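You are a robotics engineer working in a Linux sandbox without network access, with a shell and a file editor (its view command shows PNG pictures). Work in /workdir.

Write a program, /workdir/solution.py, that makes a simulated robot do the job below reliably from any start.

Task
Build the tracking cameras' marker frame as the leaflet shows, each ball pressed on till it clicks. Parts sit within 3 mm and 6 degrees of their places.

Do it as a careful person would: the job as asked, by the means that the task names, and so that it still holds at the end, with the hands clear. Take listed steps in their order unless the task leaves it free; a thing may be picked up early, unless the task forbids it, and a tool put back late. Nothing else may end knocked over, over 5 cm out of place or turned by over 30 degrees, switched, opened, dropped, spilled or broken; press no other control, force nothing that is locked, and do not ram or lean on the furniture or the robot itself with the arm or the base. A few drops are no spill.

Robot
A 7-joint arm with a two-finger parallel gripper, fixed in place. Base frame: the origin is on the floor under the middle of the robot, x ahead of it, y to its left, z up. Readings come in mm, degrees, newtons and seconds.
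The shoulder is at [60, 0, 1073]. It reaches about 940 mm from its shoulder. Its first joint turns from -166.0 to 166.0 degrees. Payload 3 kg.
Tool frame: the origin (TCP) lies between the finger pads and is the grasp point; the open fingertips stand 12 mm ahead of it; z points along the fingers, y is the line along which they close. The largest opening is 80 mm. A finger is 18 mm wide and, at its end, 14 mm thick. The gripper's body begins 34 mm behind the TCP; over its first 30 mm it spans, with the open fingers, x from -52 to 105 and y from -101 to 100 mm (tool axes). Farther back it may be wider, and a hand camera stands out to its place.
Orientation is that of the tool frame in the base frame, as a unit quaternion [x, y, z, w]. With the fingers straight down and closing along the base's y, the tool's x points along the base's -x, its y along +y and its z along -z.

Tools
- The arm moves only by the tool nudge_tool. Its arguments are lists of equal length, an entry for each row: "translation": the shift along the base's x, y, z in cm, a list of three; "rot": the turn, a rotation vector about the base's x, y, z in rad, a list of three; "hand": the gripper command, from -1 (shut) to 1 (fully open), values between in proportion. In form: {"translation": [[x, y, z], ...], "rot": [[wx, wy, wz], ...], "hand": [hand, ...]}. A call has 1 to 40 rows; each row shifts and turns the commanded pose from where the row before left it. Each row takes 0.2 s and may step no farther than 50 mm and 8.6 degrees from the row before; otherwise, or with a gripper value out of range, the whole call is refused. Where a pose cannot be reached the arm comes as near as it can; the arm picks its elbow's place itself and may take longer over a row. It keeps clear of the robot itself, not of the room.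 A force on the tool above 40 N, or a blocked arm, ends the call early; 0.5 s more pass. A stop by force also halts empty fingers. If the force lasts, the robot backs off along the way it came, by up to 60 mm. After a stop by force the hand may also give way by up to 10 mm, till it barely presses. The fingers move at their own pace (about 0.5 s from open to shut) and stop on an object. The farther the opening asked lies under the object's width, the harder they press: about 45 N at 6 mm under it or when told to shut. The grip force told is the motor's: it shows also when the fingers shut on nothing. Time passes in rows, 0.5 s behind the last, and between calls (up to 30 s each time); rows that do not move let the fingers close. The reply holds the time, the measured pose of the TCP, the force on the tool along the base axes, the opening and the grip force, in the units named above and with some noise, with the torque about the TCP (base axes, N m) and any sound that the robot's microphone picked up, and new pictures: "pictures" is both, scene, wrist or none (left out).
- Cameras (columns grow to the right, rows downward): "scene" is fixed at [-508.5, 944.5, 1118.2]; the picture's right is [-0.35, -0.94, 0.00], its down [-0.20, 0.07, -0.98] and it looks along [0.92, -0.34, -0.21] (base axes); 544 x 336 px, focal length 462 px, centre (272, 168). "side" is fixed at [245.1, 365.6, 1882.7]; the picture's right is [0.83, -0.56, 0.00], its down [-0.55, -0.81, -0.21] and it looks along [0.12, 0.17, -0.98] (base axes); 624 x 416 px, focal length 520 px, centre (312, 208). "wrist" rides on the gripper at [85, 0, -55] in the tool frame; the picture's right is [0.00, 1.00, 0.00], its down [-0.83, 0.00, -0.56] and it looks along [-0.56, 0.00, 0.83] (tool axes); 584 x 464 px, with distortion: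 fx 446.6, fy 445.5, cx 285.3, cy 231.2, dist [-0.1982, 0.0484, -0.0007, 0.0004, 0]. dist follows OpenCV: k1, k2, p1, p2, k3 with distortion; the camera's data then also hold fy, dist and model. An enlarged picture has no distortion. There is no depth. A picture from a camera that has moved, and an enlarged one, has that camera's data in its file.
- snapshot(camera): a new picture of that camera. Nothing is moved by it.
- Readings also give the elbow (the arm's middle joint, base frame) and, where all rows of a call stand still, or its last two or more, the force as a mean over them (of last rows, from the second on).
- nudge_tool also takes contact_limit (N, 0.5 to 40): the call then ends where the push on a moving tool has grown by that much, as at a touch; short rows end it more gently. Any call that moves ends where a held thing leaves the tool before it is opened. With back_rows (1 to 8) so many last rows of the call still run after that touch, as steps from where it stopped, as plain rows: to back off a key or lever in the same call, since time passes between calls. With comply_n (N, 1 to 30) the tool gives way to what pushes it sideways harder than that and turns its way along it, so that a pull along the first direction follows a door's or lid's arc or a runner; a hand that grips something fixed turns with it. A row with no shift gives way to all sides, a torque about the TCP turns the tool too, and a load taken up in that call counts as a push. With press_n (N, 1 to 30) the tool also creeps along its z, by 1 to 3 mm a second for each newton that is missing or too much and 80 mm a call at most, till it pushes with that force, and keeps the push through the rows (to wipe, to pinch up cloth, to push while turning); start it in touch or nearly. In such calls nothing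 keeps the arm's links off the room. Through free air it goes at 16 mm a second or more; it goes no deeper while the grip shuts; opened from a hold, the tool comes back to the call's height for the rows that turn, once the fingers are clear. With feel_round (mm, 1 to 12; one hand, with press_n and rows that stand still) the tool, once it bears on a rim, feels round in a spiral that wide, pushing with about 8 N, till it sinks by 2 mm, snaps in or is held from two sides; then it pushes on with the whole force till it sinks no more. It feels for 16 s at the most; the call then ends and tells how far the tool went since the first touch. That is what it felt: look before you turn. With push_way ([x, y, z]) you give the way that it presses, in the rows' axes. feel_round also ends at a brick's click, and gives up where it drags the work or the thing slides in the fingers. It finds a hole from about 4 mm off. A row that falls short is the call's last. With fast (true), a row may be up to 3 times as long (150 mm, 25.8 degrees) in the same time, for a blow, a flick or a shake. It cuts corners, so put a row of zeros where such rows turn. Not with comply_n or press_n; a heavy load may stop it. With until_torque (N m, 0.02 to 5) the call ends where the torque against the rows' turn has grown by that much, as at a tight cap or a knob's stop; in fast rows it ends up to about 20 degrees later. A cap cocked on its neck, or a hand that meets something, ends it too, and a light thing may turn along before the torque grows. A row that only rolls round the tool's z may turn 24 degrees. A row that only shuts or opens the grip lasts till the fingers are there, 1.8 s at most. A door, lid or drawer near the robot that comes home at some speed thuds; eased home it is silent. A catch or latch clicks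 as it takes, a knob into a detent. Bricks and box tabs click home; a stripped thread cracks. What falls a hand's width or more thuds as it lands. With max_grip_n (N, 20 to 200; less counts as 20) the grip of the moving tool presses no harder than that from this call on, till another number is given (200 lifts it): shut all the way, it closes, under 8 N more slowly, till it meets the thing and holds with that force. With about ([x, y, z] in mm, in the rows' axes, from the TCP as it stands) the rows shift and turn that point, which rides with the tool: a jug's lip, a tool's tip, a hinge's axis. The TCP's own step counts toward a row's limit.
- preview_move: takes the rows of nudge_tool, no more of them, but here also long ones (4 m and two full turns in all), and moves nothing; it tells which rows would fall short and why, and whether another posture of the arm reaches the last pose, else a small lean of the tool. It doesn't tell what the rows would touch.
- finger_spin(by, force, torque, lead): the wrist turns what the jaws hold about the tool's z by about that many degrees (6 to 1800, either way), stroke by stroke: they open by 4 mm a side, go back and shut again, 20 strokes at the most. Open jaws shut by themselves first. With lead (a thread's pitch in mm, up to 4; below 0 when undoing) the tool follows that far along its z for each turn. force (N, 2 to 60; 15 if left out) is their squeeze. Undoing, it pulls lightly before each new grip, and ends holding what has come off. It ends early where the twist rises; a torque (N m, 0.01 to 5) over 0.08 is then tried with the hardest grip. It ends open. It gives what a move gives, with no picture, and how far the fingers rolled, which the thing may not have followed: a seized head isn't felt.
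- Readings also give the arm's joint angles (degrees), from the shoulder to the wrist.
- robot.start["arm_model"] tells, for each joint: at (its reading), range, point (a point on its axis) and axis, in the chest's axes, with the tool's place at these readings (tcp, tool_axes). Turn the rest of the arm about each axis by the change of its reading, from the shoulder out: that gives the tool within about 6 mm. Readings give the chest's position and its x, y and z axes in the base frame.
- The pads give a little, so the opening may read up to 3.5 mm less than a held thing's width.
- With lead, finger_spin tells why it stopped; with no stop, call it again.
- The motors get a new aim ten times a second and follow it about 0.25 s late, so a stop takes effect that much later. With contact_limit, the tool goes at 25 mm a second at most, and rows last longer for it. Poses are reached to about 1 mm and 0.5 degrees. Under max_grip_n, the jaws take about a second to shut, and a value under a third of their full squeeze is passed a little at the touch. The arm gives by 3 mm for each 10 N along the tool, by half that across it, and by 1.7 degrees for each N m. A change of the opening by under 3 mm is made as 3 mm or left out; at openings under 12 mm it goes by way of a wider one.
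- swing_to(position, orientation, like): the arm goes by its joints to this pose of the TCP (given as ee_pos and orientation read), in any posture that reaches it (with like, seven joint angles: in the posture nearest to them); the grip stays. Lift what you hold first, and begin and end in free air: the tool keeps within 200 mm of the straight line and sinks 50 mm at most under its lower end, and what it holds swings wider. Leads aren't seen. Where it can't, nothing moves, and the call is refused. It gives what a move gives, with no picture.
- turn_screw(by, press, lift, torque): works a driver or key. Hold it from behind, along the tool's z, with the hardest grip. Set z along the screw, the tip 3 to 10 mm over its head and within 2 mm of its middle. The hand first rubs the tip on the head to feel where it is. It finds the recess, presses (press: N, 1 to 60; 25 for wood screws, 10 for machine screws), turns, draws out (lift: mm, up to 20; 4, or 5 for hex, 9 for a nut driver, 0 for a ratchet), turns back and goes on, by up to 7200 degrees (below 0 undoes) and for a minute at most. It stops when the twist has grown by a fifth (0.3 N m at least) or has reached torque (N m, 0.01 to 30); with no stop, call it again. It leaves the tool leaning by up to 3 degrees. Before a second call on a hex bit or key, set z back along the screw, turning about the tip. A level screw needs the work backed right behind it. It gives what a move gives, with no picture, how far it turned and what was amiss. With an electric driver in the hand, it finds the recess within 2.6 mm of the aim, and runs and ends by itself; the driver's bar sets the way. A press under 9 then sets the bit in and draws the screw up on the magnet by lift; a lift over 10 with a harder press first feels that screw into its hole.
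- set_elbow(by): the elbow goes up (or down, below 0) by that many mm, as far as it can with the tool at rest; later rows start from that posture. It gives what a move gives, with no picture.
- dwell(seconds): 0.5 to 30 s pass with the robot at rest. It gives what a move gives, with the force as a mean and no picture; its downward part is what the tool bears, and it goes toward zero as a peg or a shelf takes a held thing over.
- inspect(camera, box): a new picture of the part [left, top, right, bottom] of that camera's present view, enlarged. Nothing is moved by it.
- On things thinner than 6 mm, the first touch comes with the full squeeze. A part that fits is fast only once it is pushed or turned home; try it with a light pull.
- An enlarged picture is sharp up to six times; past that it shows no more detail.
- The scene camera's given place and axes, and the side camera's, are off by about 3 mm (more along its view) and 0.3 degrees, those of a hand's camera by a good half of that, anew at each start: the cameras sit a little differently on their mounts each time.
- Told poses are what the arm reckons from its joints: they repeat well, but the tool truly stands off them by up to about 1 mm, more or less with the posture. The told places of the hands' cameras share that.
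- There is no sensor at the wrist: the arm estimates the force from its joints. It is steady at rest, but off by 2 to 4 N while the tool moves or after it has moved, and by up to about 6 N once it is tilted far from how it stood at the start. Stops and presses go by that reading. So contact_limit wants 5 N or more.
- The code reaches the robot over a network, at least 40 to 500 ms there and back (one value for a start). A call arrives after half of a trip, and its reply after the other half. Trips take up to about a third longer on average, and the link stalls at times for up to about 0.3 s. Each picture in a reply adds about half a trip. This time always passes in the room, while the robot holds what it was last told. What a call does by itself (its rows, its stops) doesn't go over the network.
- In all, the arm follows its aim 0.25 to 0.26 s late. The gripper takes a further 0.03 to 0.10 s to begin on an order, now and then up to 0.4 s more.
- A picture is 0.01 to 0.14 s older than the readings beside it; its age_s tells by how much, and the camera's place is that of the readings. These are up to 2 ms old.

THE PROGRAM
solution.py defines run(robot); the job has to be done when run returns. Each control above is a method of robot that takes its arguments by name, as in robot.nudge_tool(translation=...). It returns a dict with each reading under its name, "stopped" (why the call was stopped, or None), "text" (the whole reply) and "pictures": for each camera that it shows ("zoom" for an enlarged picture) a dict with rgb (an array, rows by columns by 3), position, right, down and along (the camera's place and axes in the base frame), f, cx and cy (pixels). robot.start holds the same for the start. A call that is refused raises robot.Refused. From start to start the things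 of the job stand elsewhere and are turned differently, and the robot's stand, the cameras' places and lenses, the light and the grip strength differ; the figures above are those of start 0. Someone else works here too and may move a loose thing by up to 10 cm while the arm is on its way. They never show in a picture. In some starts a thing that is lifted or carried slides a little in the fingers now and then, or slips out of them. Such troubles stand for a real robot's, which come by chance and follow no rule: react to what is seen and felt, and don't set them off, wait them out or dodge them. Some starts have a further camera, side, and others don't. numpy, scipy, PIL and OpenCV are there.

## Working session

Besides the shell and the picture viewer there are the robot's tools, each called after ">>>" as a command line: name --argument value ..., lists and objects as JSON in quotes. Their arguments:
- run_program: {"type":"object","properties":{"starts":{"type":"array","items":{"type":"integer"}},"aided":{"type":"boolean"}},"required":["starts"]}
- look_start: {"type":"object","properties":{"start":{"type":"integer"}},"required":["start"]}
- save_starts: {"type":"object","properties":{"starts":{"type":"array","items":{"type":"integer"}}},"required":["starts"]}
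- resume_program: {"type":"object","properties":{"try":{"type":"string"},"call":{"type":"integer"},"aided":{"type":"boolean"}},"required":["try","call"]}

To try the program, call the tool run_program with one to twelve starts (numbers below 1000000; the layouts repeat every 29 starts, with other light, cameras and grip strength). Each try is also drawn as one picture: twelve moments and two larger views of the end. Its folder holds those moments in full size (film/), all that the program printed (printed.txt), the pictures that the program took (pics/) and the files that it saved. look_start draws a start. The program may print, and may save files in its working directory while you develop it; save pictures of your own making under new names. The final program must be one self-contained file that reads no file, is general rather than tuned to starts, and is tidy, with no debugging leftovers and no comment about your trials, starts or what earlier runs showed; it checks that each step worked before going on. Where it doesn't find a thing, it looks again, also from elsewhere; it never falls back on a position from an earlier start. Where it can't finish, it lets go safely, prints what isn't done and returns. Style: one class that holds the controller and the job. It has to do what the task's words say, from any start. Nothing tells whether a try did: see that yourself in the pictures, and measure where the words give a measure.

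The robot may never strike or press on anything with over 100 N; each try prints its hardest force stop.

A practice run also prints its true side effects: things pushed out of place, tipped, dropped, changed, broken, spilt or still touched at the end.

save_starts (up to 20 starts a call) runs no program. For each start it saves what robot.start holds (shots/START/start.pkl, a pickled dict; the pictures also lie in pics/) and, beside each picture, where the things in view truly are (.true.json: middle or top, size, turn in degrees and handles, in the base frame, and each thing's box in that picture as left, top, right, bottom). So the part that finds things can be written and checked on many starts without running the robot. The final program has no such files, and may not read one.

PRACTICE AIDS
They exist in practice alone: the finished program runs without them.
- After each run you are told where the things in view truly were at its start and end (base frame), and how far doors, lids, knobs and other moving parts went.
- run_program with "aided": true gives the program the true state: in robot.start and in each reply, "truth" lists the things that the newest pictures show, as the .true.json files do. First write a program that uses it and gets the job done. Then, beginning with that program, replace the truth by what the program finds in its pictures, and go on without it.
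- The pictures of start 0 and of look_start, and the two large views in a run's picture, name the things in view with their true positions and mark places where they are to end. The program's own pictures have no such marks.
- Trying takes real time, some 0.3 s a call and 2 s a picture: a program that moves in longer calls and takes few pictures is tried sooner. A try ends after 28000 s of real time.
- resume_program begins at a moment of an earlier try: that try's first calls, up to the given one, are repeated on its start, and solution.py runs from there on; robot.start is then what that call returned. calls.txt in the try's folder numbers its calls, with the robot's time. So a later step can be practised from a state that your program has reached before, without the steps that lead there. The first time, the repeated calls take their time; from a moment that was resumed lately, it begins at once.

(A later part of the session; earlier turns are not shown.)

```bash
cd /workdir; cut -c1-250 runs/044_start183/trace.txt | sed -n '/TAKE (.first ball/,$p' | head -110
```

```text
[486 p55] TAKE ('first ball',) () cost 0.6 cpu 0.0 grip [ 0.   0.  18.5] tilt 10 [692.08 425.21] -48 -> [482.23 465.53] -59
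[494 p56]    loc first ball 1 d [-0.37 -1.02  0.  ] -0.00 sup 0.99 z 22.00
[500 p57]    loc first ball 1 d [ 0.27 -0.41  0.  ] -0.00 sup 0.94 z 22.00
[503 p57]    width 23.0 F [0.3, 0.2, -1.1] q [ 35  56   1  70 -14  53 -89]
[509 p57] DROP first ball at [590.79 412.45 801.18] from (array([690., 424., 816.]), 503.0) ['stopped in row 11: the held thing left the tool; the commanded pose is now the measured one'] ['follow_corners', '<genexpr>', '_follow2', 'follow']
Setback: the first ball has left the fingers.
[530 p65] SURVEY cpu 31.8 table 775.4 ll391,900,0 hh750,405,0 bb482,466,0 sb727,384,22 tb765,342,22 fb549,460,0
[578 p68] EXAM first ball [545.66 461.49 787.27] yaw -39 tilt 79 cpu 6 TRUE ((0, 0, 0),)
[578 p68] PARK ('first ball',) () cost inf cpu 1.3 grip [-4.45  0.   19.36] tilt 52 [533.91 471.13] -39 -> [671.38 424.17] -48
[578 p68] PARK ('first ball',) (79.0,) cost inf cpu 2.6 grip [-5.4   0.   14.46] tilt 57 [533.91 471.13] -39 -> [379.58 616.16] -19
Setback: the first ball cannot be reached.
[608 p76] SURVEY cpu 4.0 table 775.4 ll390,895,0 hh750,405,0 bb483,466,0 fb535,471,9 sb727,384,22 tb765,344,22
[608 p76] PARK ('first ball',) () cost inf cpu 1.9 grip [-4.45  0.   19.36] tilt 52 [534.76 471.18] -49 -> [671.46 423.73] -48
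[608 p76] PARK ('first ball',) (79.0,) cost inf cpu 3.4 grip [-5.4   0.   14.46] tilt 57 [534.76 471.18] -49 -> [384.86 642.71] -49
Setback: the first ball cannot be reached.
[634 p84] SURVEY cpu 4.9 table 775.4 ll384,891,0 hh752,404,0 bb482,466,0 fb728,385,22 sb767,343,22 tb812,383,22
[634 p84] TAKE ('first ball',) () cost 0.6 cpu 0.0 grip [ 0.   0.  18.5] tilt 10 [728.   384.69] -48 -> [481.93 466.14] -59
[647 p85]    loc first ball 1 d [ 0.69 -1.46  0.  ] -0.00 sup 1.00 z 22.00
[654 p86]    loc first ball 1 d [-0.05  0.48  0.  ] -0.00 sup 0.99 z 22.00
[657 p86]    width 23.0 F [1.4, 0.8, -0.4] q [ 31  58   1  66 -14  54 -93]
[667 p86]    rows True 23 z 38/176 dq [-4.  0.  5.  0. -2.  0.  1.]
[668 p87]    grip first ball d [-0.25 -0.59  0.  ] [-0.51  0.01  0.  ] tcp [ 0.14  0.36 18.62] 
[668 p87]    loc blue post 1 d [0.58 0.36 0.  ] -0.00 sup 0.98 z 4.00
[671 p88]    grip first ball d [-0.   -0.02 -0.  ] [ 0.1   0.01 -0.  ] tcp [ 0.14  0.41 18.62] 
[671 p88]    loc blue post 1 d [-0.09 -0.02  0.  ] -0.00 sup 0.99 z 4.00
[674 p89]    grip first ball d [ 0.02  0.02 -0.  ] [ 0.11  0.   -0.  ] tcp [ 0.12  0.43 18.62] 
[674 p89]    loc blue post 1 d [ 0.01 -0.24  0.  ] 0.00 sup 1.00 z 4.00
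[681 p89]    sink 6.5/6.0 lag -0.5 F [1.7, 1.1, -0.3] drift [-0.1 -0.2] from [ 0.16  0.06 -0.3 ] [ 0.07 -0.16 -0.19]
[688 p89]    home True over -0.0 [0.5, -0.3, 12.2] snap
[693 p90]    loc first ball 1 d [-0.16  0.2   0.  ] 0.00 sup 0.67 z 115.00
[693 p90] TAKE ('second ball',) () cost 0.9 cpu 0.0 grip [ 0.   0.  18.5] tilt 10 [766.65 342.97] 12 -> [598.75 536.37] -44
[697 p91]    loc second ball 1 d [-2.09  0.17  0.  ] 0.00 sup 0.93 z 22.00
[703 p92]    loc second ball 1 d [ 0.1  -0.05  0.  ] -0.00 sup 0.94 z 22.00
[706 p92]    width 23.2 F [1.4, 1.3, 0.5] q [  25   56    2   72   -6   42 -162]
[716 p92]    rows True 22 z 39/146 dq [  7.   0. -11.   0.   8.  -0.  -4.]
[717 p93]    grip second ball d [-0.34 -0.86 -0.  ] [-0.56  0.01 -0.  ] tcp [ 0.06  0.27 18.73] 
[717 p93]    loc green post 1 d [ 0.6 -0.9  0. ] 0.00 sup 0.95 z 4.00
[720 p94]    grip second ball d [-0.03 -0.03 -0.  ] [ 0.16  0.01 -0.  ] tcp [ 0.09  0.35 18.73] 
[720 p94]    loc green post 1 d [-0.26 -0.07  0.  ] -0.00 sup 0.95 z 4.00
[723 p95]    grip second ball d [-0.    0.02 -0.  ] [ 0.12  0.   -0.  ] tcp [ 0.09  0.38 18.73] 
[723 p95]    loc green post 1 d [0.15 0.05 0.  ] -0.00 sup 0.97 z 4.00
[733 p95]    sink 3.4/6.0 lag 2.7 F [-0.1, 1.5, 5.7] drift [0.3 0.5] from [-0.13  0.12  0.59] [ 0.16 -0.07 -0.06]
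[735 p96]    grip second ball d [-0.01  0.02 -0.  ] [ 0.01  0.01 -0.  ] tcp [ 0.1   0.36 18.73] 
[735 p96]    loc green post 1 d [-0.01  0.22  0.  ] -0.00 sup 1.00 z 4.00
[741 p96]    sink 1.6/6.0 lag 1.4 F [0.5, 1.9, 3.5] drift [0.7 0.1] from [ 0.14  0.02 -0.41] [ 0.17 -0.06 -0.06]
[743 p97]    grip second ball d [0.01 0.01 0.  ] [-0.01  0.   -0.  ] tcp [ 0.09  0.35 18.73] 
[743 p97]    loc green post 1 d [ 0.07 -0.15  0.  ] -0.00 sup 0.97 z 4.00
[763 p97]    sink 6.8/6.0 lag -0.0 F [0.1, 1.4, 1.0] drift [-0.2  0.2] from [ 0.31 -0.65 -0.01] [ 0.1   0.42 -0.03]
[770 p97]    home True over -0.0 [-1.0, -0.8, 13.4] snap
[775 p98]    loc second ball 1 d [ 0.15 -0.05  0.  ] -0.00 sup 0.83 z 85.00
[775 p98] TAKE ('third ball',) () cost 1.9 cpu 0.0 grip [ 0.   0.  18.5] tilt 20 [811.92 382.84] 27 -> [572.77 315.04] 121
Setback: the third ball is not where it was.
[802 p107] SURVEY cpu 16.8 table 775.4 ll393,901,0 hh750,404,0 bb482,467,0 tb548,460,0
Setback: the third ball cannot be made out.
[862 p118] SURVEY cpu 13.7 table 775.4 ll385,890,0 hh749,404,0 bb482,465,0 tb549,459,0
Setback: the third ball cannot be made out.
[918 p129] SURVEY cpu 13.0 table 775.4 ll388,893,0 hh751,404,0 bb483,465,0 tb547,460,0
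Setback: the third ball cannot be made out.
[972 p140] SURVEY cpu 13.6 table 775.4 ll382,889,0 hh749,405,0 bb483,465,0 tb549,459,0
Setback: the third ball cannot be made out.
[1032 p151] SURVEY cpu 21.6 table 775.4 ll383,892,0 hh750,405,0 bb483,466,0 tb548,460,0
[1073 p154] EXAM third ball [549.   458.6  790.86] yaw -0 tilt 0 cpu 7 TRUE ((0, 0, 0),)
[1073 p154] PARK ('third ball',) () cost inf cpu 1.1 grip [ 0.   0.  18.5] tilt 0 [549.  458.6] -0 -> [449.  578.6] -0
Setback: the third ball cannot be reached.
[1099 p162] SURVEY cpu 3.4 table 775.4 ll383,888,0 hh751,405,0 bb483,465,0 tb547,454,0
[1099 p162] PARK ('third ball',) () cost inf cpu 0.9 grip [ 0.   0.  18.5] tilt 0 [546.88 454.18] -0 -> [446.88 574.18] -0
Setback: the third ball cannot be reached.
[1121 p170] SURVEY cpu 3.5 table 775.4 ll388,897,0 hh749,404,0 bb482,466,0 tb545,453,0
[1121 p170] PARK ('third ball',) () cost inf cpu 1.0 grip [ 0.   0.  18.5] tilt 0 [545.05 452.9 ] -0 -> [445.05 572.9 ] -0
Setback: the third ball cannot be reached.
[1142 p178] SURVEY cpu 3.9 table 775.4 ll395,901,0 hh749,405,0 bb483,466,0 tb545,453,0
[1142 p178] PARK ('third ball',) () cost inf cpu 1.1 grip [ 0.   0.  18.5] tilt 0 [545.23 452.93] -0 -> [445.23 572.93] -0
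Setback: the third ball cannot be reached.
[1163 p186] SURVEY cpu 3.6 table 775.4 ll383,890,0 hh749,404,0 bb483,466,0 tb547,454,0
[1163 p186] PARK ('third ball',) () cost inf cpu 1.1 grip [ 0.   0.  18.5] tilt 0 [546.58 454.01] -0 -> [446.58 574.01] -0
Setback: the third ball cannot be reached.
[1185 p194] SURVEY cpu 3.1 table 775.4 ll382,891,0 hh749,404,0 bb482,466,0 tb545,452,0
[1185 p194] PARK ('third ball',) () cost inf cpu 0.9 grip [ 0.   0.  18.5] tilt 0 [544.7  452.49] -0 -> [444.7  572.49] -0
Setback: the third ball cannot be reached.
[1207 p202] SURVEY cpu 2.5 table 775.4 ll383,889,0 hh750,405,0 bb483,466,0 tb546,453,0
[1207 p202] PARK ('third ball',) () cost inf cpu 0.6 grip [ 0.   0.  18.5] tilt 0 [545.9  453.19] -0 -> [445.9  573.19] -0
Setback: the third ball cannot be reached.
[1226 p210] SURVEY cpu 2.6 table 775.4 ll380,888,0 hh750,405,0 bb483,466,0 tb546,452,0
[1226 p210] PARK ('third ball',) () cost inf cpu 0.9 grip [ 0.   0.  18.5] tilt 0 [546.16 452.48] -0 -> [446.16 572.48] -0
Setback: the third ball cannot be reached.
Not fitted: third ball.
cpu 322
```

View /workdir/runs/044_start183/film.png

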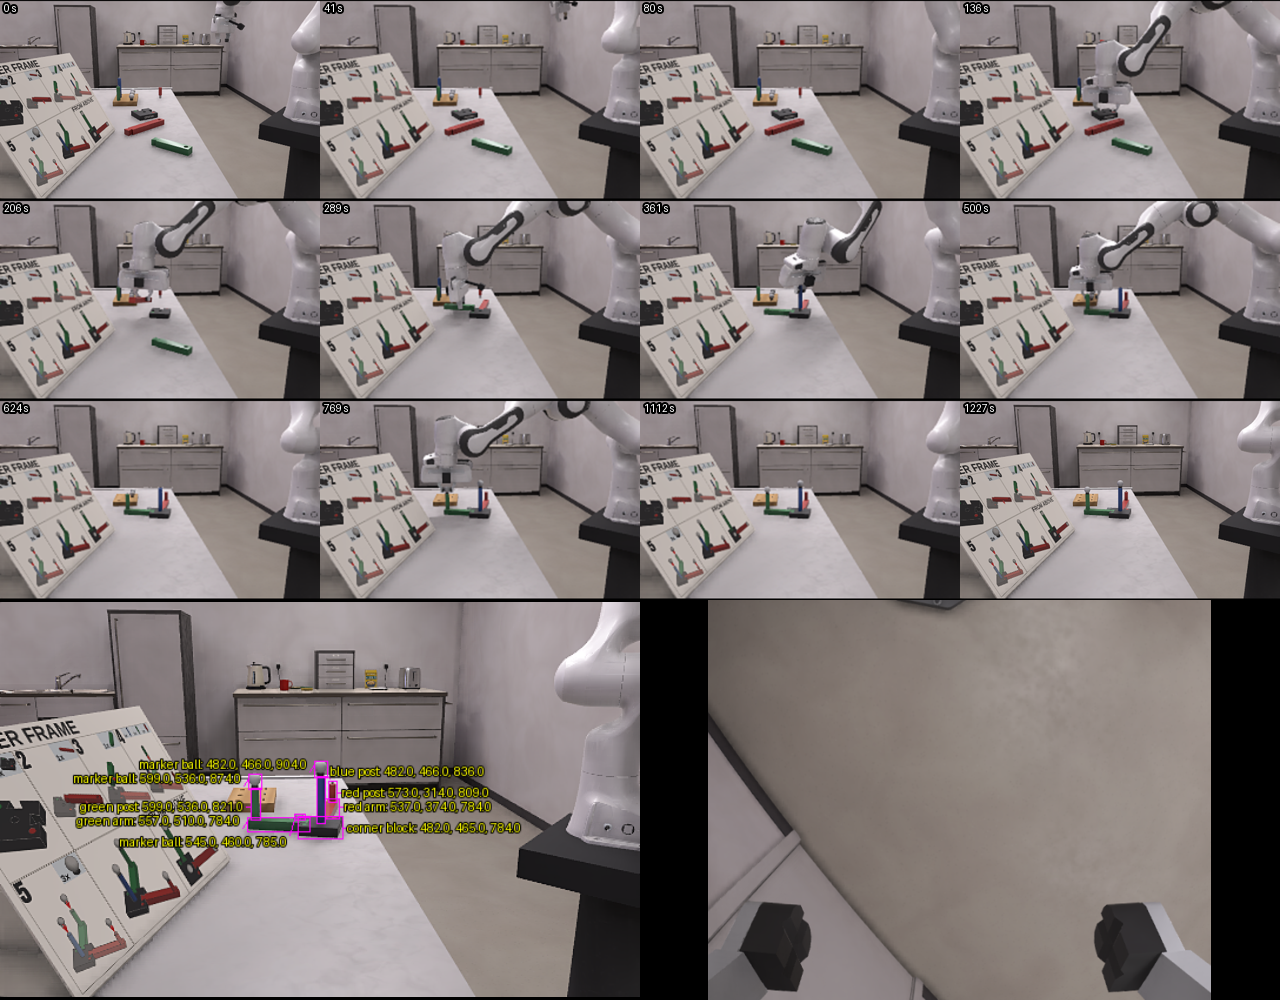

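```bash
cd /workdir; cut -c1-200 runs/044_start186/trace.txt | sed -n '/DROP red post/,$p' | grep -v "   loc\|   sink\|   rows\|   width" | awk '/TAKE \(.first ball/{exit} {print}' | head -90
```

```text
[560 p66] DROP red post at [593.5  415.37 812.55] from (array([479., 609., 810.]), 551.2) ['stopped in row 25: the held thing left the tool; the commanded pose is now the measured one'] ['follow_corne
Setback: the red post has left the fingers.
[583 p74] SURVEY cpu 11.6 table 775.9 ll377,856,0 hh712,378,0 bb479,454,0 rp520,435,8 fb708,315,22 sb684,364,22 tb661,414,22
[612 p77] EXAM red post [558.71 438.4  784.25] yaw -172 tilt 90 cpu 9 TRUE ((0, 0, 0),)
[612 p77] PARK ('red post',) () cost inf cpu 9.2 grip [-8.6  0.  46. ] tilt 63 [589.4  442.75] -172 -> [449.4  582.75] -172
[612 p77] PARK ('red post',) (90.0,) cost inf cpu 2.5 grip [-8.6  0.  46. ] tilt 68 [589.4  442.75] -172 -> [480.1  587.11] -172
[612 p77] DRAG red post
[612 p77] TAKE ('red post',) () cost 6.8 cpu 0.0 grip [-20.4   0.   34.1] tilt -30 [589.4  442.75] -172 -> [633.96 449.07] -172
[676 p86] SURVEY cpu 8.5 table 775.9 ll375,856,0 hh712,378,0 bb480,454,0 rp559,440,8 fb709,315,22 sb684,364,22 tb660,414,22
[700 p89] EXAM red post [597.91 444.15 784.25] yaw -172 tilt 90 cpu 7 TRUE ((0, 0, 0),)
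[700 p89] PARK ('red post',) () cost inf cpu 7.0 grip [-8.6  0.  46. ] tilt 63 [628.59 448.62] -172 -> [628.59 248.62] -172
[700 p89] PARK ('red post',) (90.0,) cost inf cpu 1.7 grip [-8.6  0.  46. ] tilt 68 [628.59 448.62] -172 -> [479.26 593.1 ] -172
[700 p89] DRAG red post
[700 p89] TAKE ('red post',) () cost 8.9 cpu 0.0 grip [-20.4  -0.   34.1] tilt -30 [628.59 448.62] -172 -> [673.12 455.12] -172
[762 p98] SURVEY cpu 7.8 table 775.9 ll375,857,0 hh712,377,0 bb479,454,0 rp664,455,8 fb709,315,22 sb684,364,22 tb661,414,22
[783 p101] EXAM red post [632.19 448.5  784.25] yaw -171 tilt 90 cpu 5 TRUE ((0, 0, 0),)
[783 p101] PARK ('red post',) () cost inf cpu 5.9 grip [-8.6  0.  46. ] tilt 63 [662.84 453.18] -171 -> [642.84 253.18] -171
[783 p101] PARK ('red post',) (90.0,) cost inf cpu 1.6 grip [-8.6  0.  46. ] tilt 68 [662.84 453.18] -171 -> [473.48 577.85] -171
[783 p101] DRAG red post
[783 p101] TAKE ('red post',) () cost 7.1 cpu 0.0 grip [-20.4   0.   34.1] tilt -30 [662.84 453.18] -171 -> [618.35 446.39] -171
[845 p110] SURVEY cpu 6.9 table 775.9 ll376,857,0 hh711,377,0 bb479,454,0 rp619,447,8 fb708,315,22 sb684,364,22 tb661,414,22
[868 p113] EXAM red post [587.82 440.95 784.25] yaw -171 tilt 90 cpu 6 TRUE ((0, 0, 0),)
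[868 p113] PARK ('red post',) () cost inf cpu 6.6 grip [-8.6  0.  46. ] tilt 63 [618.48 445.54] -171 -> [618.48 245.54] -171
[868 p113] PARK ('red post',) (90.0,) cost inf cpu 1.6 grip [-8.6  0.  46. ] tilt 68 [618.48 445.54] -171 -> [489.14 590.13] -171
[868 p113] DRAG red post
[868 p113] TAKE ('red post',) () cost 8.0 cpu 0.0 grip [-20.4   0.   34.1] tilt -30 [618.48 445.54] -171 -> [662.99 452.2 ] -171
[906 p114]    STOP stopped in row 8: the force on the tool changed by as much as was asked; the commanded pose now lies on the row's line, as far along as the tool got None [-0.6, 0.3, 3.4] [-22.52  -
[926 p122] SURVEY cpu 6.0 table 775.9 ll376,858,0 hh712,377,0 bb479,454,0 rp639,450,8 fb708,315,22 sb684,364,22 tb663,413,22
[947 p125] EXAM red post [607.98 444.21 784.25] yaw -171 tilt 90 cpu 4 TRUE ((0, 0, 0),)
[947 p125] PARK ('red post',) () cost inf cpu 5.6 grip [-8.6  0.  46. ] tilt 63 [638.62 448.89] -171 -> [638.62 248.89] -171
[947 p125] PARK ('red post',) (90.0,) cost inf cpu 2.0 grip [-8.6  0.  46. ] tilt 68 [638.62 448.89] -171 -> [489.27 593.56] -171
[947 p125] DRAG red post
[947 p125] TAKE ('red post',) () cost 12.8 cpu 0.0 grip [-20.4   0.   34.1] tilt -30 [638.62 448.89] -171 -> [594.14 442.1 ] -171
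[1006 p134] SURVEY cpu 10.2 table 775.9 ll377,856,0 hh712,377,0 bb479,454,0 rp524,432,8 fb709,315,22 sb684,364,22 tb661,414,22
[1033 p137] EXAM red post [562.89 437.15 784.25] yaw -172 tilt 90 cpu 8 TRUE ((0, 0, 0),)
[1033 p137] PARK ('red post',) () cost inf cpu 9.9 grip [-8.6  0.  46. ] tilt 63 [593.56 441.63] -172 -> [633.56 241.63] -172
[1033 p137] PARK ('red post',) (90.0,) cost inf cpu 2.6 grip [-8.6  0.  46. ] tilt 68 [593.56 441.63] -172 -> [484.24 586.11] -172
[1033 p137] DRAG red post
[1033 p137] TAKE ('red post',) () cost 6.6 cpu 0.0 grip [-20.4  -0.   34.1] tilt -30 [593.56 441.63] -172 -> [638.09 448.13] -172
[1080 p138]    STOP stopped in row 10: the force on the tool changed by as much as was asked; the commanded pose now lies on the row's line, as far along as the tool got None [-1.4, 0.0, 4.5] [-16.14 
[1102 p146] SURVEY cpu 9.3 table 775.9 ll376,857,0 hh712,377,0 bb479,454,0 rp546,437,8 fb708,315,22 sb684,364,22 tb661,413,22
[1128 p149] EXAM red post [585.76 441.57 783.41] yaw -172 tilt 88 cpu 8 TRUE ((0, 0, 0),)
[1128 p149] PARK ('red post',) () cost inf cpu 9.1 grip [-8.6  0.  46. ] tilt 63 [616.42 446.07] -172 -> [616.42 246.07] -172
[1128 p149] PARK ('red post',) (90.0,) cost inf cpu 2.7 grip [-8.6  0.  46. ] tilt 68 [616.42 446.07] -172 -> [487.1  590.56] -172
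[1128 p149] DRAG red post
[1128 p149] TAKE ('red post',) () cost 7.6 cpu 0.0 grip [-20.4   -0.01  34.42] tilt -30 [616.42 446.07] -172 -> [660.95 452.59] -172
[1172 p150]    STOP stopped in row 9: the force on the tool changed by as much as was asked; the commanded pose now lies on the row's line, as far along as the tool got None [-0.4, 1.1, 3.3] [-18.71  
[1192 p158] SURVEY cpu 6.8 table 775.9 ll376,857,0 hh712,377,0 bb478,454,0 rp636,452,8 fb708,314,22 sb684,364,22 tb663,414,22
[1215 p161] EXAM red post [604.69 444.44 784.32] yaw -172 tilt 93 cpu 9 TRUE ((0, 0, 0),)
[1215 p161] PARK ('red post',) () cost inf cpu 7.6 grip [-8.6  0.  46. ] tilt 63 [635.31 449.  ] -172 -> [635.31 249.  ] -172
[1215 p161] PARK ('red post',) (90.0,) cost inf cpu 2.2 grip [-8.6  0.  46. ] tilt 68 [635.31 449.  ] -172 -> [485.97 593.57] -172
[1215 p161] DRAG red post
[1215 p161] TAKE ('red post',) () cost 10.1 cpu 0.0 grip [-20.38   0.02  33.44] tilt -30 [635.31 449.  ] -172 -> [679.82 455.64] -172
[1279 p170] SURVEY cpu 6.9 table 775.9 ll376,858,0 hh713,377,0 bb479,455,0 rp676,458,8 fb709,315,22 sb685,364,22 tb661,414,22
[1301 p173] EXAM red post [644.76 451.11 784.42] yaw -171 tilt 93 cpu 5 TRUE ((0, 0, 0),)
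[1301 p173] PARK ('red post',) () cost inf cpu 6.6 grip [-8.6  0.  46. ] tilt 63 [675.33 455.93] -171 -> [635.33 255.93] -171
[1301 p173] PARK ('red post',) (90.0,) cost inf cpu 1.6 grip [-8.6  0.  46. ] tilt 68 [675.33 455.93] -171 -> [465.95 580.76] -171
[1301 p173] DRAG red post
[1301 p173] TAKE ('red post',) () cost 7.4 cpu 0.0 grip [-20.38   0.    33.39] tilt -30 [675.33 455.93] -171 -> [630.88 448.92] -171
[1359 p182] SURVEY cpu 8.9 table 775.9 ll377,854,0 hh712,377,0 bb479,454,0 rp632,450,8 fb709,314,22 sb684,364,22 tb661,413,22
[1383 p185] EXAM red post [600.37 443.62 784.25] yaw -171 tilt 90 cpu 7 TRUE ((0, 0, 0),)
[1383 p185] PARK ('red post',) () cost inf cpu 7.1 grip [-8.6  0.  46. ] tilt 63 [631.   448.37] -171 -> [631.   248.37] -171
[1383 p185] PARK ('red post',) (90.0,) cost inf cpu 1.8 grip [-8.6  0.  46. ] tilt 68 [631.   448.37] -171 -> [481.63 593.13] -171
[1383 p185] DRAG red post
[1383 p185] TAKE ('red post',) () cost 8.9 cpu 0.0 grip [-20.4   0.   34.1] tilt -30 [631.   448.37] -171 -> [675.47 455.28] -171
[1444 p194] SURVEY cpu 6.7 table 775.9 ll376,857,0 hh712,378,0 bb479,454,0 rp664,455,8 fb708,315,22 sb684,364,22 tb660,415,22
[1465 p197] EXAM red post [632.36 448.69 784.25] yaw -171 tilt 90 cpu 4 TRUE ((0, 0, 0),)
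[1465 p197] PARK ('red post',) () cost inf cpu 5.6 grip [-8.6  0.  46. ] tilt 63 [662.97 453.54] -171 -> [642.97 253.54] -171
[1465 p197] PARK ('red post',) (90.0,) cost inf cpu 1.6 grip [-8.6  0.  46. ] tilt 68 [662.97 453.54] -171 -> [473.59 578.39] -171
[1465 p197] DRAG red post
[1465 p197] TAKE ('red post',) () cost 7.1 cpu 0.0 grip [-20.4   0.   34.1] tilt -30 [662.97 453.54] -171 -> [618.53 446.49] -171
[1522 p206] SURVEY cpu 6.4 table 775.9 ll377,856,0 hh713,377,0 bb479,454,0 rp621,448,8 fb710,315,22 sb685,364,22 tb661,414,22
[1544 p209] EXAM red post [589.01 441.18 784.25] yaw -171 tilt 90 cpu 5 TRUE ((0, 0, 0),)
[1544 p209] PARK ('red post',) () cost inf cpu 5.4 grip [-8.6  0.  46. ] tilt 63 [619.63 446.04] -171 -> [619.63 246.04] -171
[1544 p209] PARK ('red post',) (90.0,) cost inf cpu 1.5 grip [-8.6  0.  46. ] tilt 68 [619.63 446.04] -171 -> [490.24 590.9 ] -171
[1544 p209] DRAG red post
[1544 p209] TAKE ('red post',) () cost 7.9 cpu 0.0 grip [-20.4  -0.   34.1] tilt -30 [619.63 446.04] -171 -> [664.07 453.09] -171
[1600 p218] SURVEY cpu 5.2 table 775.9 ll376,855,0 hh712,378,0 bb479,454,0 rp658,455,8 fb709,315,22 sb684,364,22 tb660,414,22
[1619 p221] EXAM red post [626.54 448.37 784.25] yaw -170 tilt 90 cpu 4 TRUE ((0, 0, 0),)
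[1619 p221] PARK ('red post',) () cost inf cpu 5.0 grip [-8.6  0.  46. ] tilt 63 [657.1  453.55] -170 -> [637.1  253.55] -170
[1619 p221] PARK ('red post',) (90.0,) cost inf cpu 1.4 grip [-8.6  0.  46. ] tilt 68 [657.1  453.55] -170 -> [467.66 598.73] -170
[1619 p221] DRAG red post
[1619 p221] TAKE ('red post',) () cost 2.2 cpu 0.0 grip [-20.4   0.   34.1] tilt -30 [657.1  453.55] -170 -> [612.73 446.03] -170
[1676 p230] SURVEY cpu 5.1 table 775.9 ll376,859,0 hh711,377,0 bb479,454,0 rp613,447,8 fb708,315,22 sb684,364,22 tb662,413,22
[1697 p233] EXAM red post [582.35 441.13 784.25] yaw -171 tilt 90 cpu 4 TRUE ((0, 0, 0),)
[1697 p233] PARK ('red post',) () cost inf cpu 5.5 grip [-8.6  0.  46. ] tilt 63 [612.94 446.17] -171 -> [612.94 246.17] -171
[1697 p233] PARK ('red post',) (90.0,) cost inf cpu 1.5 grip [-8.6  0.  46. ] tilt 68 [612.94 446.17] -171 -> [483.53 591.21] -171
[1697 p233] DRAG red post
[1697 p233] TAKE ('red post',) () cost 6.9 cpu 0.0 grip [-20.4   0.   34.1] tilt -30 [612.94 446.17] -171 -> [657.34 453.48] -171
[1753 p242] SURVEY cpu 5.2 table 775.9 ll377,854,0 hh712,377,0 bb479,454,0 rp655,454,8 fb709,316,22 sb684,364,22 tb661,414,22
```

```bash
cd /workdir; cut -c1-200 runs/044_start238/trace.txt | grep -v "   loc\|   sink\|   rows\|   width\|   grip" | head -24; echo; cut -c1-260 runs/044_start181/trace.txt | grep -B7 -A3 "DROP block"; grep -n "def find_leaflet" -A42 src/c_survey.py
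```

```text
Setback: the leaflet is not in sight.
Setback: the leaflet is not in sight.
[64 p24] SURVEY cpu 19.8 table 778.3 ll973,490,0 hh757,5,0 bb753,327,0 ra776,612,0 ga875,364,0 bp786,14,6 gp771,67,6 rp852,145,0 fb713,50,22 sb728,-3,22 tb744,-55,22
[113 p30] CALIB table 774.97 sup 0.94 mount [-0.08 -2.18  0.79] [0.02 0.01 0.01]
[135 p38] SURVEY cpu 4.7 table 775.0 ll972,486,0 hh756,4,0 bb753,326,0 ra777,611,0 ga875,364,0 bp785,13,6 gp770,66,6 rp851,146,0 fb712,48,22 sb728,-4,22 tb743,-56,22
[135 p38] SITE () () cost 27.9 cpu 28.9 grip [25.46 25.46 15.  ] tilt 0 [752.76 325.62] 94 -> [832.76 225.62] 124
[135 p38] DRAG green arm
[135 p38] TAKE ('green arm',) () cost 2.7 cpu 0.0 grip [63.01  0.24 33.6 ] tilt 35 [875.05 364.19] -73 -> [813.75 415.59] -73
[216 p47] SURVEY cpu 4.2 table 775.0 ll972,486,0 hh757,5,0 bb753,326,0 ra776,611,0 ga829,408,0 bp786,13,6 gp770,66,6 rp850,146,0 fb711,48,22 sb727,-4,22 tb743,-56,22
[216 p47] SITE () () cost 30.1 cpu 31.4 grip [25.46 25.46 15.  ] tilt 0 [752.64 325.65] 94 -> [832.64 205.65] 124
[216 p47] TAKE ('block',) () cost 30.1 cpu 0.0 grip [25.46 25.46 15.  ] tilt 0 [752.64 325.65] 94 -> [832.64 205.65] 124
[278 p50] PARK ('red arm',) () cost 4.2 cpu 1.2 grip [150.   0.  16.] tilt -10 [776.08 610.63] -107 -> [696.08 370.63] -87
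[278 p50] DRAG red arm
[278 p50] TAKE ('red arm',) () cost 1.1 cpu 0.0 grip [82.88  0.21 33.6 ] tilt 35 [776.08 610.63] -107 -> [745.44 536.73] -107
[328 p59] SURVEY cpu 3.6 table 775.0 ll965,487,0 hh755,5,0 bb829,206,0 ra756,561,0 ga830,408,0 bp785,13,6 gp771,66,6 rp849,145,0 fb713,48,22 sb729,-4,22 tb742,-56,22
[328 p59] SITE () () cost 26.5 cpu 22.5 grip [25.46 25.46 15.  ] tilt 0 [829.4  205.92] 125 -> [809.4  225.92] 125
[328 p59] DRAG green arm
[328 p59] TAKE ('green arm',) () cost 0.5 cpu 0.0 grip [63.08  0.23 33.6 ] tilt 35 [829.96 407.7 ] -72 -> [756.75 375.46] -72
[407 p68] SURVEY cpu 3.4 table 775.0 ll967,487,0 hh757,4,0 bb831,206,0 ra756,560,0 ga753,378,0 bp786,13,6 gp770,66,6 rp850,146,0 fb711,48,22 sb727,-4,22 tb743,-56,22
[407 p68] SITE () () cost 27.0 cpu 18.4 grip [25.46 25.46 15.  ] tilt 0 [830.52 206.3 ] 125 -> [830.52 206.3 ] 125
[407 p68] PARK ('red arm',) () cost 2.8 cpu 1.2 grip [126.4   0.   16. ] tilt -10 [755.64 560.4 ] -106 -> [695.64 360.4 ] -86
[407 p68] TAKE ('red arm',) () cost 2.8 cpu 0.0 grip [126.4   0.   16. ] tilt -10 [755.64 560.4 ] -106 -> [695.64 360.4 ] -86
[472 p71] SET [695.64 360.4  774.97] False
[472 p71] PARK ('green arm',) () cost 5.0 cpu 1.2 grip [47.6  0.  16. ] tilt 10 [752.98 377.86] -58 -> [692.98 457.86] -38

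[61 p14] CALIB table 775.13 sup 0.94 mount [-0.4   0.11  1.71] [-0.06 -0.03 -0.  ]
[81 p22] SURVEY cpu 4.1 table 775.1 ll370,918,0 hh643,361,0 bb498,510,0 ra145,848,0 ga364,840,0 bp668,378,6 gp635,423,6 rp562,578,0 fb586,388,22 sb618,343,22 tb650,298,22
[81 p22] SITE () () cost 22.0 cpu 37.4 grip [25.46 25.46 15.  ] tilt 0 [497.88 509.73] 99 -> [377.88 589.73] 9
[81 p22] TAKE ('block',) () cost 22.0 cpu 0.0 grip [25.46 25.46 15.  ] tilt 0 [497.88 509.73] 99 -> [377.88 589.73] 9
[118 p23]    loc block 1 d [ 1.15 -0.23  0.  ] 0.15 sup 0.89 z 0.00
[125 p24]    loc block 1 d [0.18 0.13 0.  ] -0.01 sup 0.94 z 0.00
[128 p24]    width 45.9 F [-1.5, -2.4, 3.1] q [ 50  44   3  97  -3  39 -90]
[137 p24] DROP block at [379.69 588.4  774.83] from None [] ['site_block', 'slide_block', '_follow2', 'follow']
Setback: the block has left the fingers.
[157 p32] SURVEY cpu 8.3 table 775.1 ll370,919,0 hh643,361,0 bb399,567,0 ra144,849,0 ga365,840,0 bp668,379,6 gp635,424,6 rp561,579,0 fb587,389,22 sb618,343,22 tb651,299,22
[157 p32] SITE () () cost 21.3 cpu 34.1 grip [25.46 25.46 15.  ] tilt 0 [398.84 566.71] 50 -> [358.84 606.71] 5
109:def find_leaflet(views, table):
110-    """The leaflet's pose, from the leaning plane that most raised points lie in, or None."""
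111-    points = triangulate(views)
112-    points = points[(points[:, 2] > table + 32) & (points[:, 2] < table + 290)]
113-    if len(points) < 15:
114-        return None
115-    a, b, c = points[np.random.default_rng(0).integers(len(points), size=(3, 1500))]
116-    normals = unit(np.cross(b - a, c - a) + 1e-6)
117-    near = np.abs(normals @ points.T - dot(normals, a)) < 6
118-    near[(np.abs(normals[:, 2]) > 0.7) | (np.abs(normals[:, 2]) < 0.3)] = False
119-    points = points[near[np.argmax(near.sum(1))]]
120-    if len(points) < 15:
121-        return None
122-    apart = np.linalg.norm(points[:, None] - points, axis=2)
123-    points = points[(apart < 45).sum(1) >= min(4, (apart < 45).sum(1).max())]
124-    middle = points.mean(0)
125-    normal = np.linalg.svd(points - middle, full_matrices=False)[2][2]
126-    normal *= np.sign(normal[2])
127-    along = unit(np.cross(UP, normal))
128-    rise = np.cross(normal, along)
129-    foot = middle + rise * (table - middle[2]) / rise[2]
130-    pose = make_pose(foot)
131-    pose[:3, :3] = np.column_stack([along, rise, normal])
132-    shifts = lattice(np.arange(-300, 300, 3), np.arange(-20, 21, 4), [0])
133-    score = 0
134-    for tone, corners in LEAFLET_PRINT.items():
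135-        spots = place(pose, shifts[:, None] + lattice(*np.linspace(*corners, 6).T, [0]))
136-        pixels = [project(view, spots)[0] for view in views]
137-        seen = np.array([sample(view.valid, p) for view, p in zip(views, pixels)])
138-        shown = np.array([sample(classify(view.image), p)[..., CLASSES.index(tone)] for view, p in zip(views, pixels)])
139-        score = score + ((seen * shown).sum(0) / (seen.sum(0) + 0.1)).mean(1) / len(LEAFLET_PRINT)
140-    return shifted(pose, along * shifts[np.argmax(score), 0]) if score.max() > 0.5 else None
141-
142-
143-def stamp(mask, origin, points, value=1):
144-    """Fills the ground plan of some points into a grid."""
145-    hull = cv2.convexHull(((points[:, :2] - origin) / CELL * 8).astype(np.int32))
146-    return cv2.fillConvexPoly(mask, hull, value, shift=3)
147-
148-
149-def grown(mask, distance):
150-    return cv2.distanceTransform((mask == 0).astype(np.uint8), cv2.DIST_L2, 5) * CELL <= distance
151-
```

```bash
cd /workdir; ls; wc -l src/*.py; cat build.sh; ls runs | tail -15
```

```text
__pycache__
build.sh
dev
mont.py
ov.py
pics
plan.py
runs
shots
solution.py
src
start0
tmp
  169 src/a_head.py
  222 src/b_vision.py
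  265 src/c_survey.py
  111 src/d_kin.py
  159 src/e_parts.py
  900 src/f_job.py
 1826 total
#!/bin/bash
cd /workdir; cat src/[a-f]_*.py > solution.py
[ "$1" = final ] || cat dev/hook.py >> solution.py
[ "$1" = drop ] && echo "FORCE = {${2:-*POST_LENGTH, BALLS[0]}}" >> solution.py
python -m py_compile solution.py && wc -l solution.py
043_start178
043_start179
043_start180
044_start181
044_start182
044_start183
044_start184
044_start185
044_start186
044_start187
044_start188
044_start189
044_start190
044_start209
044_start238
```

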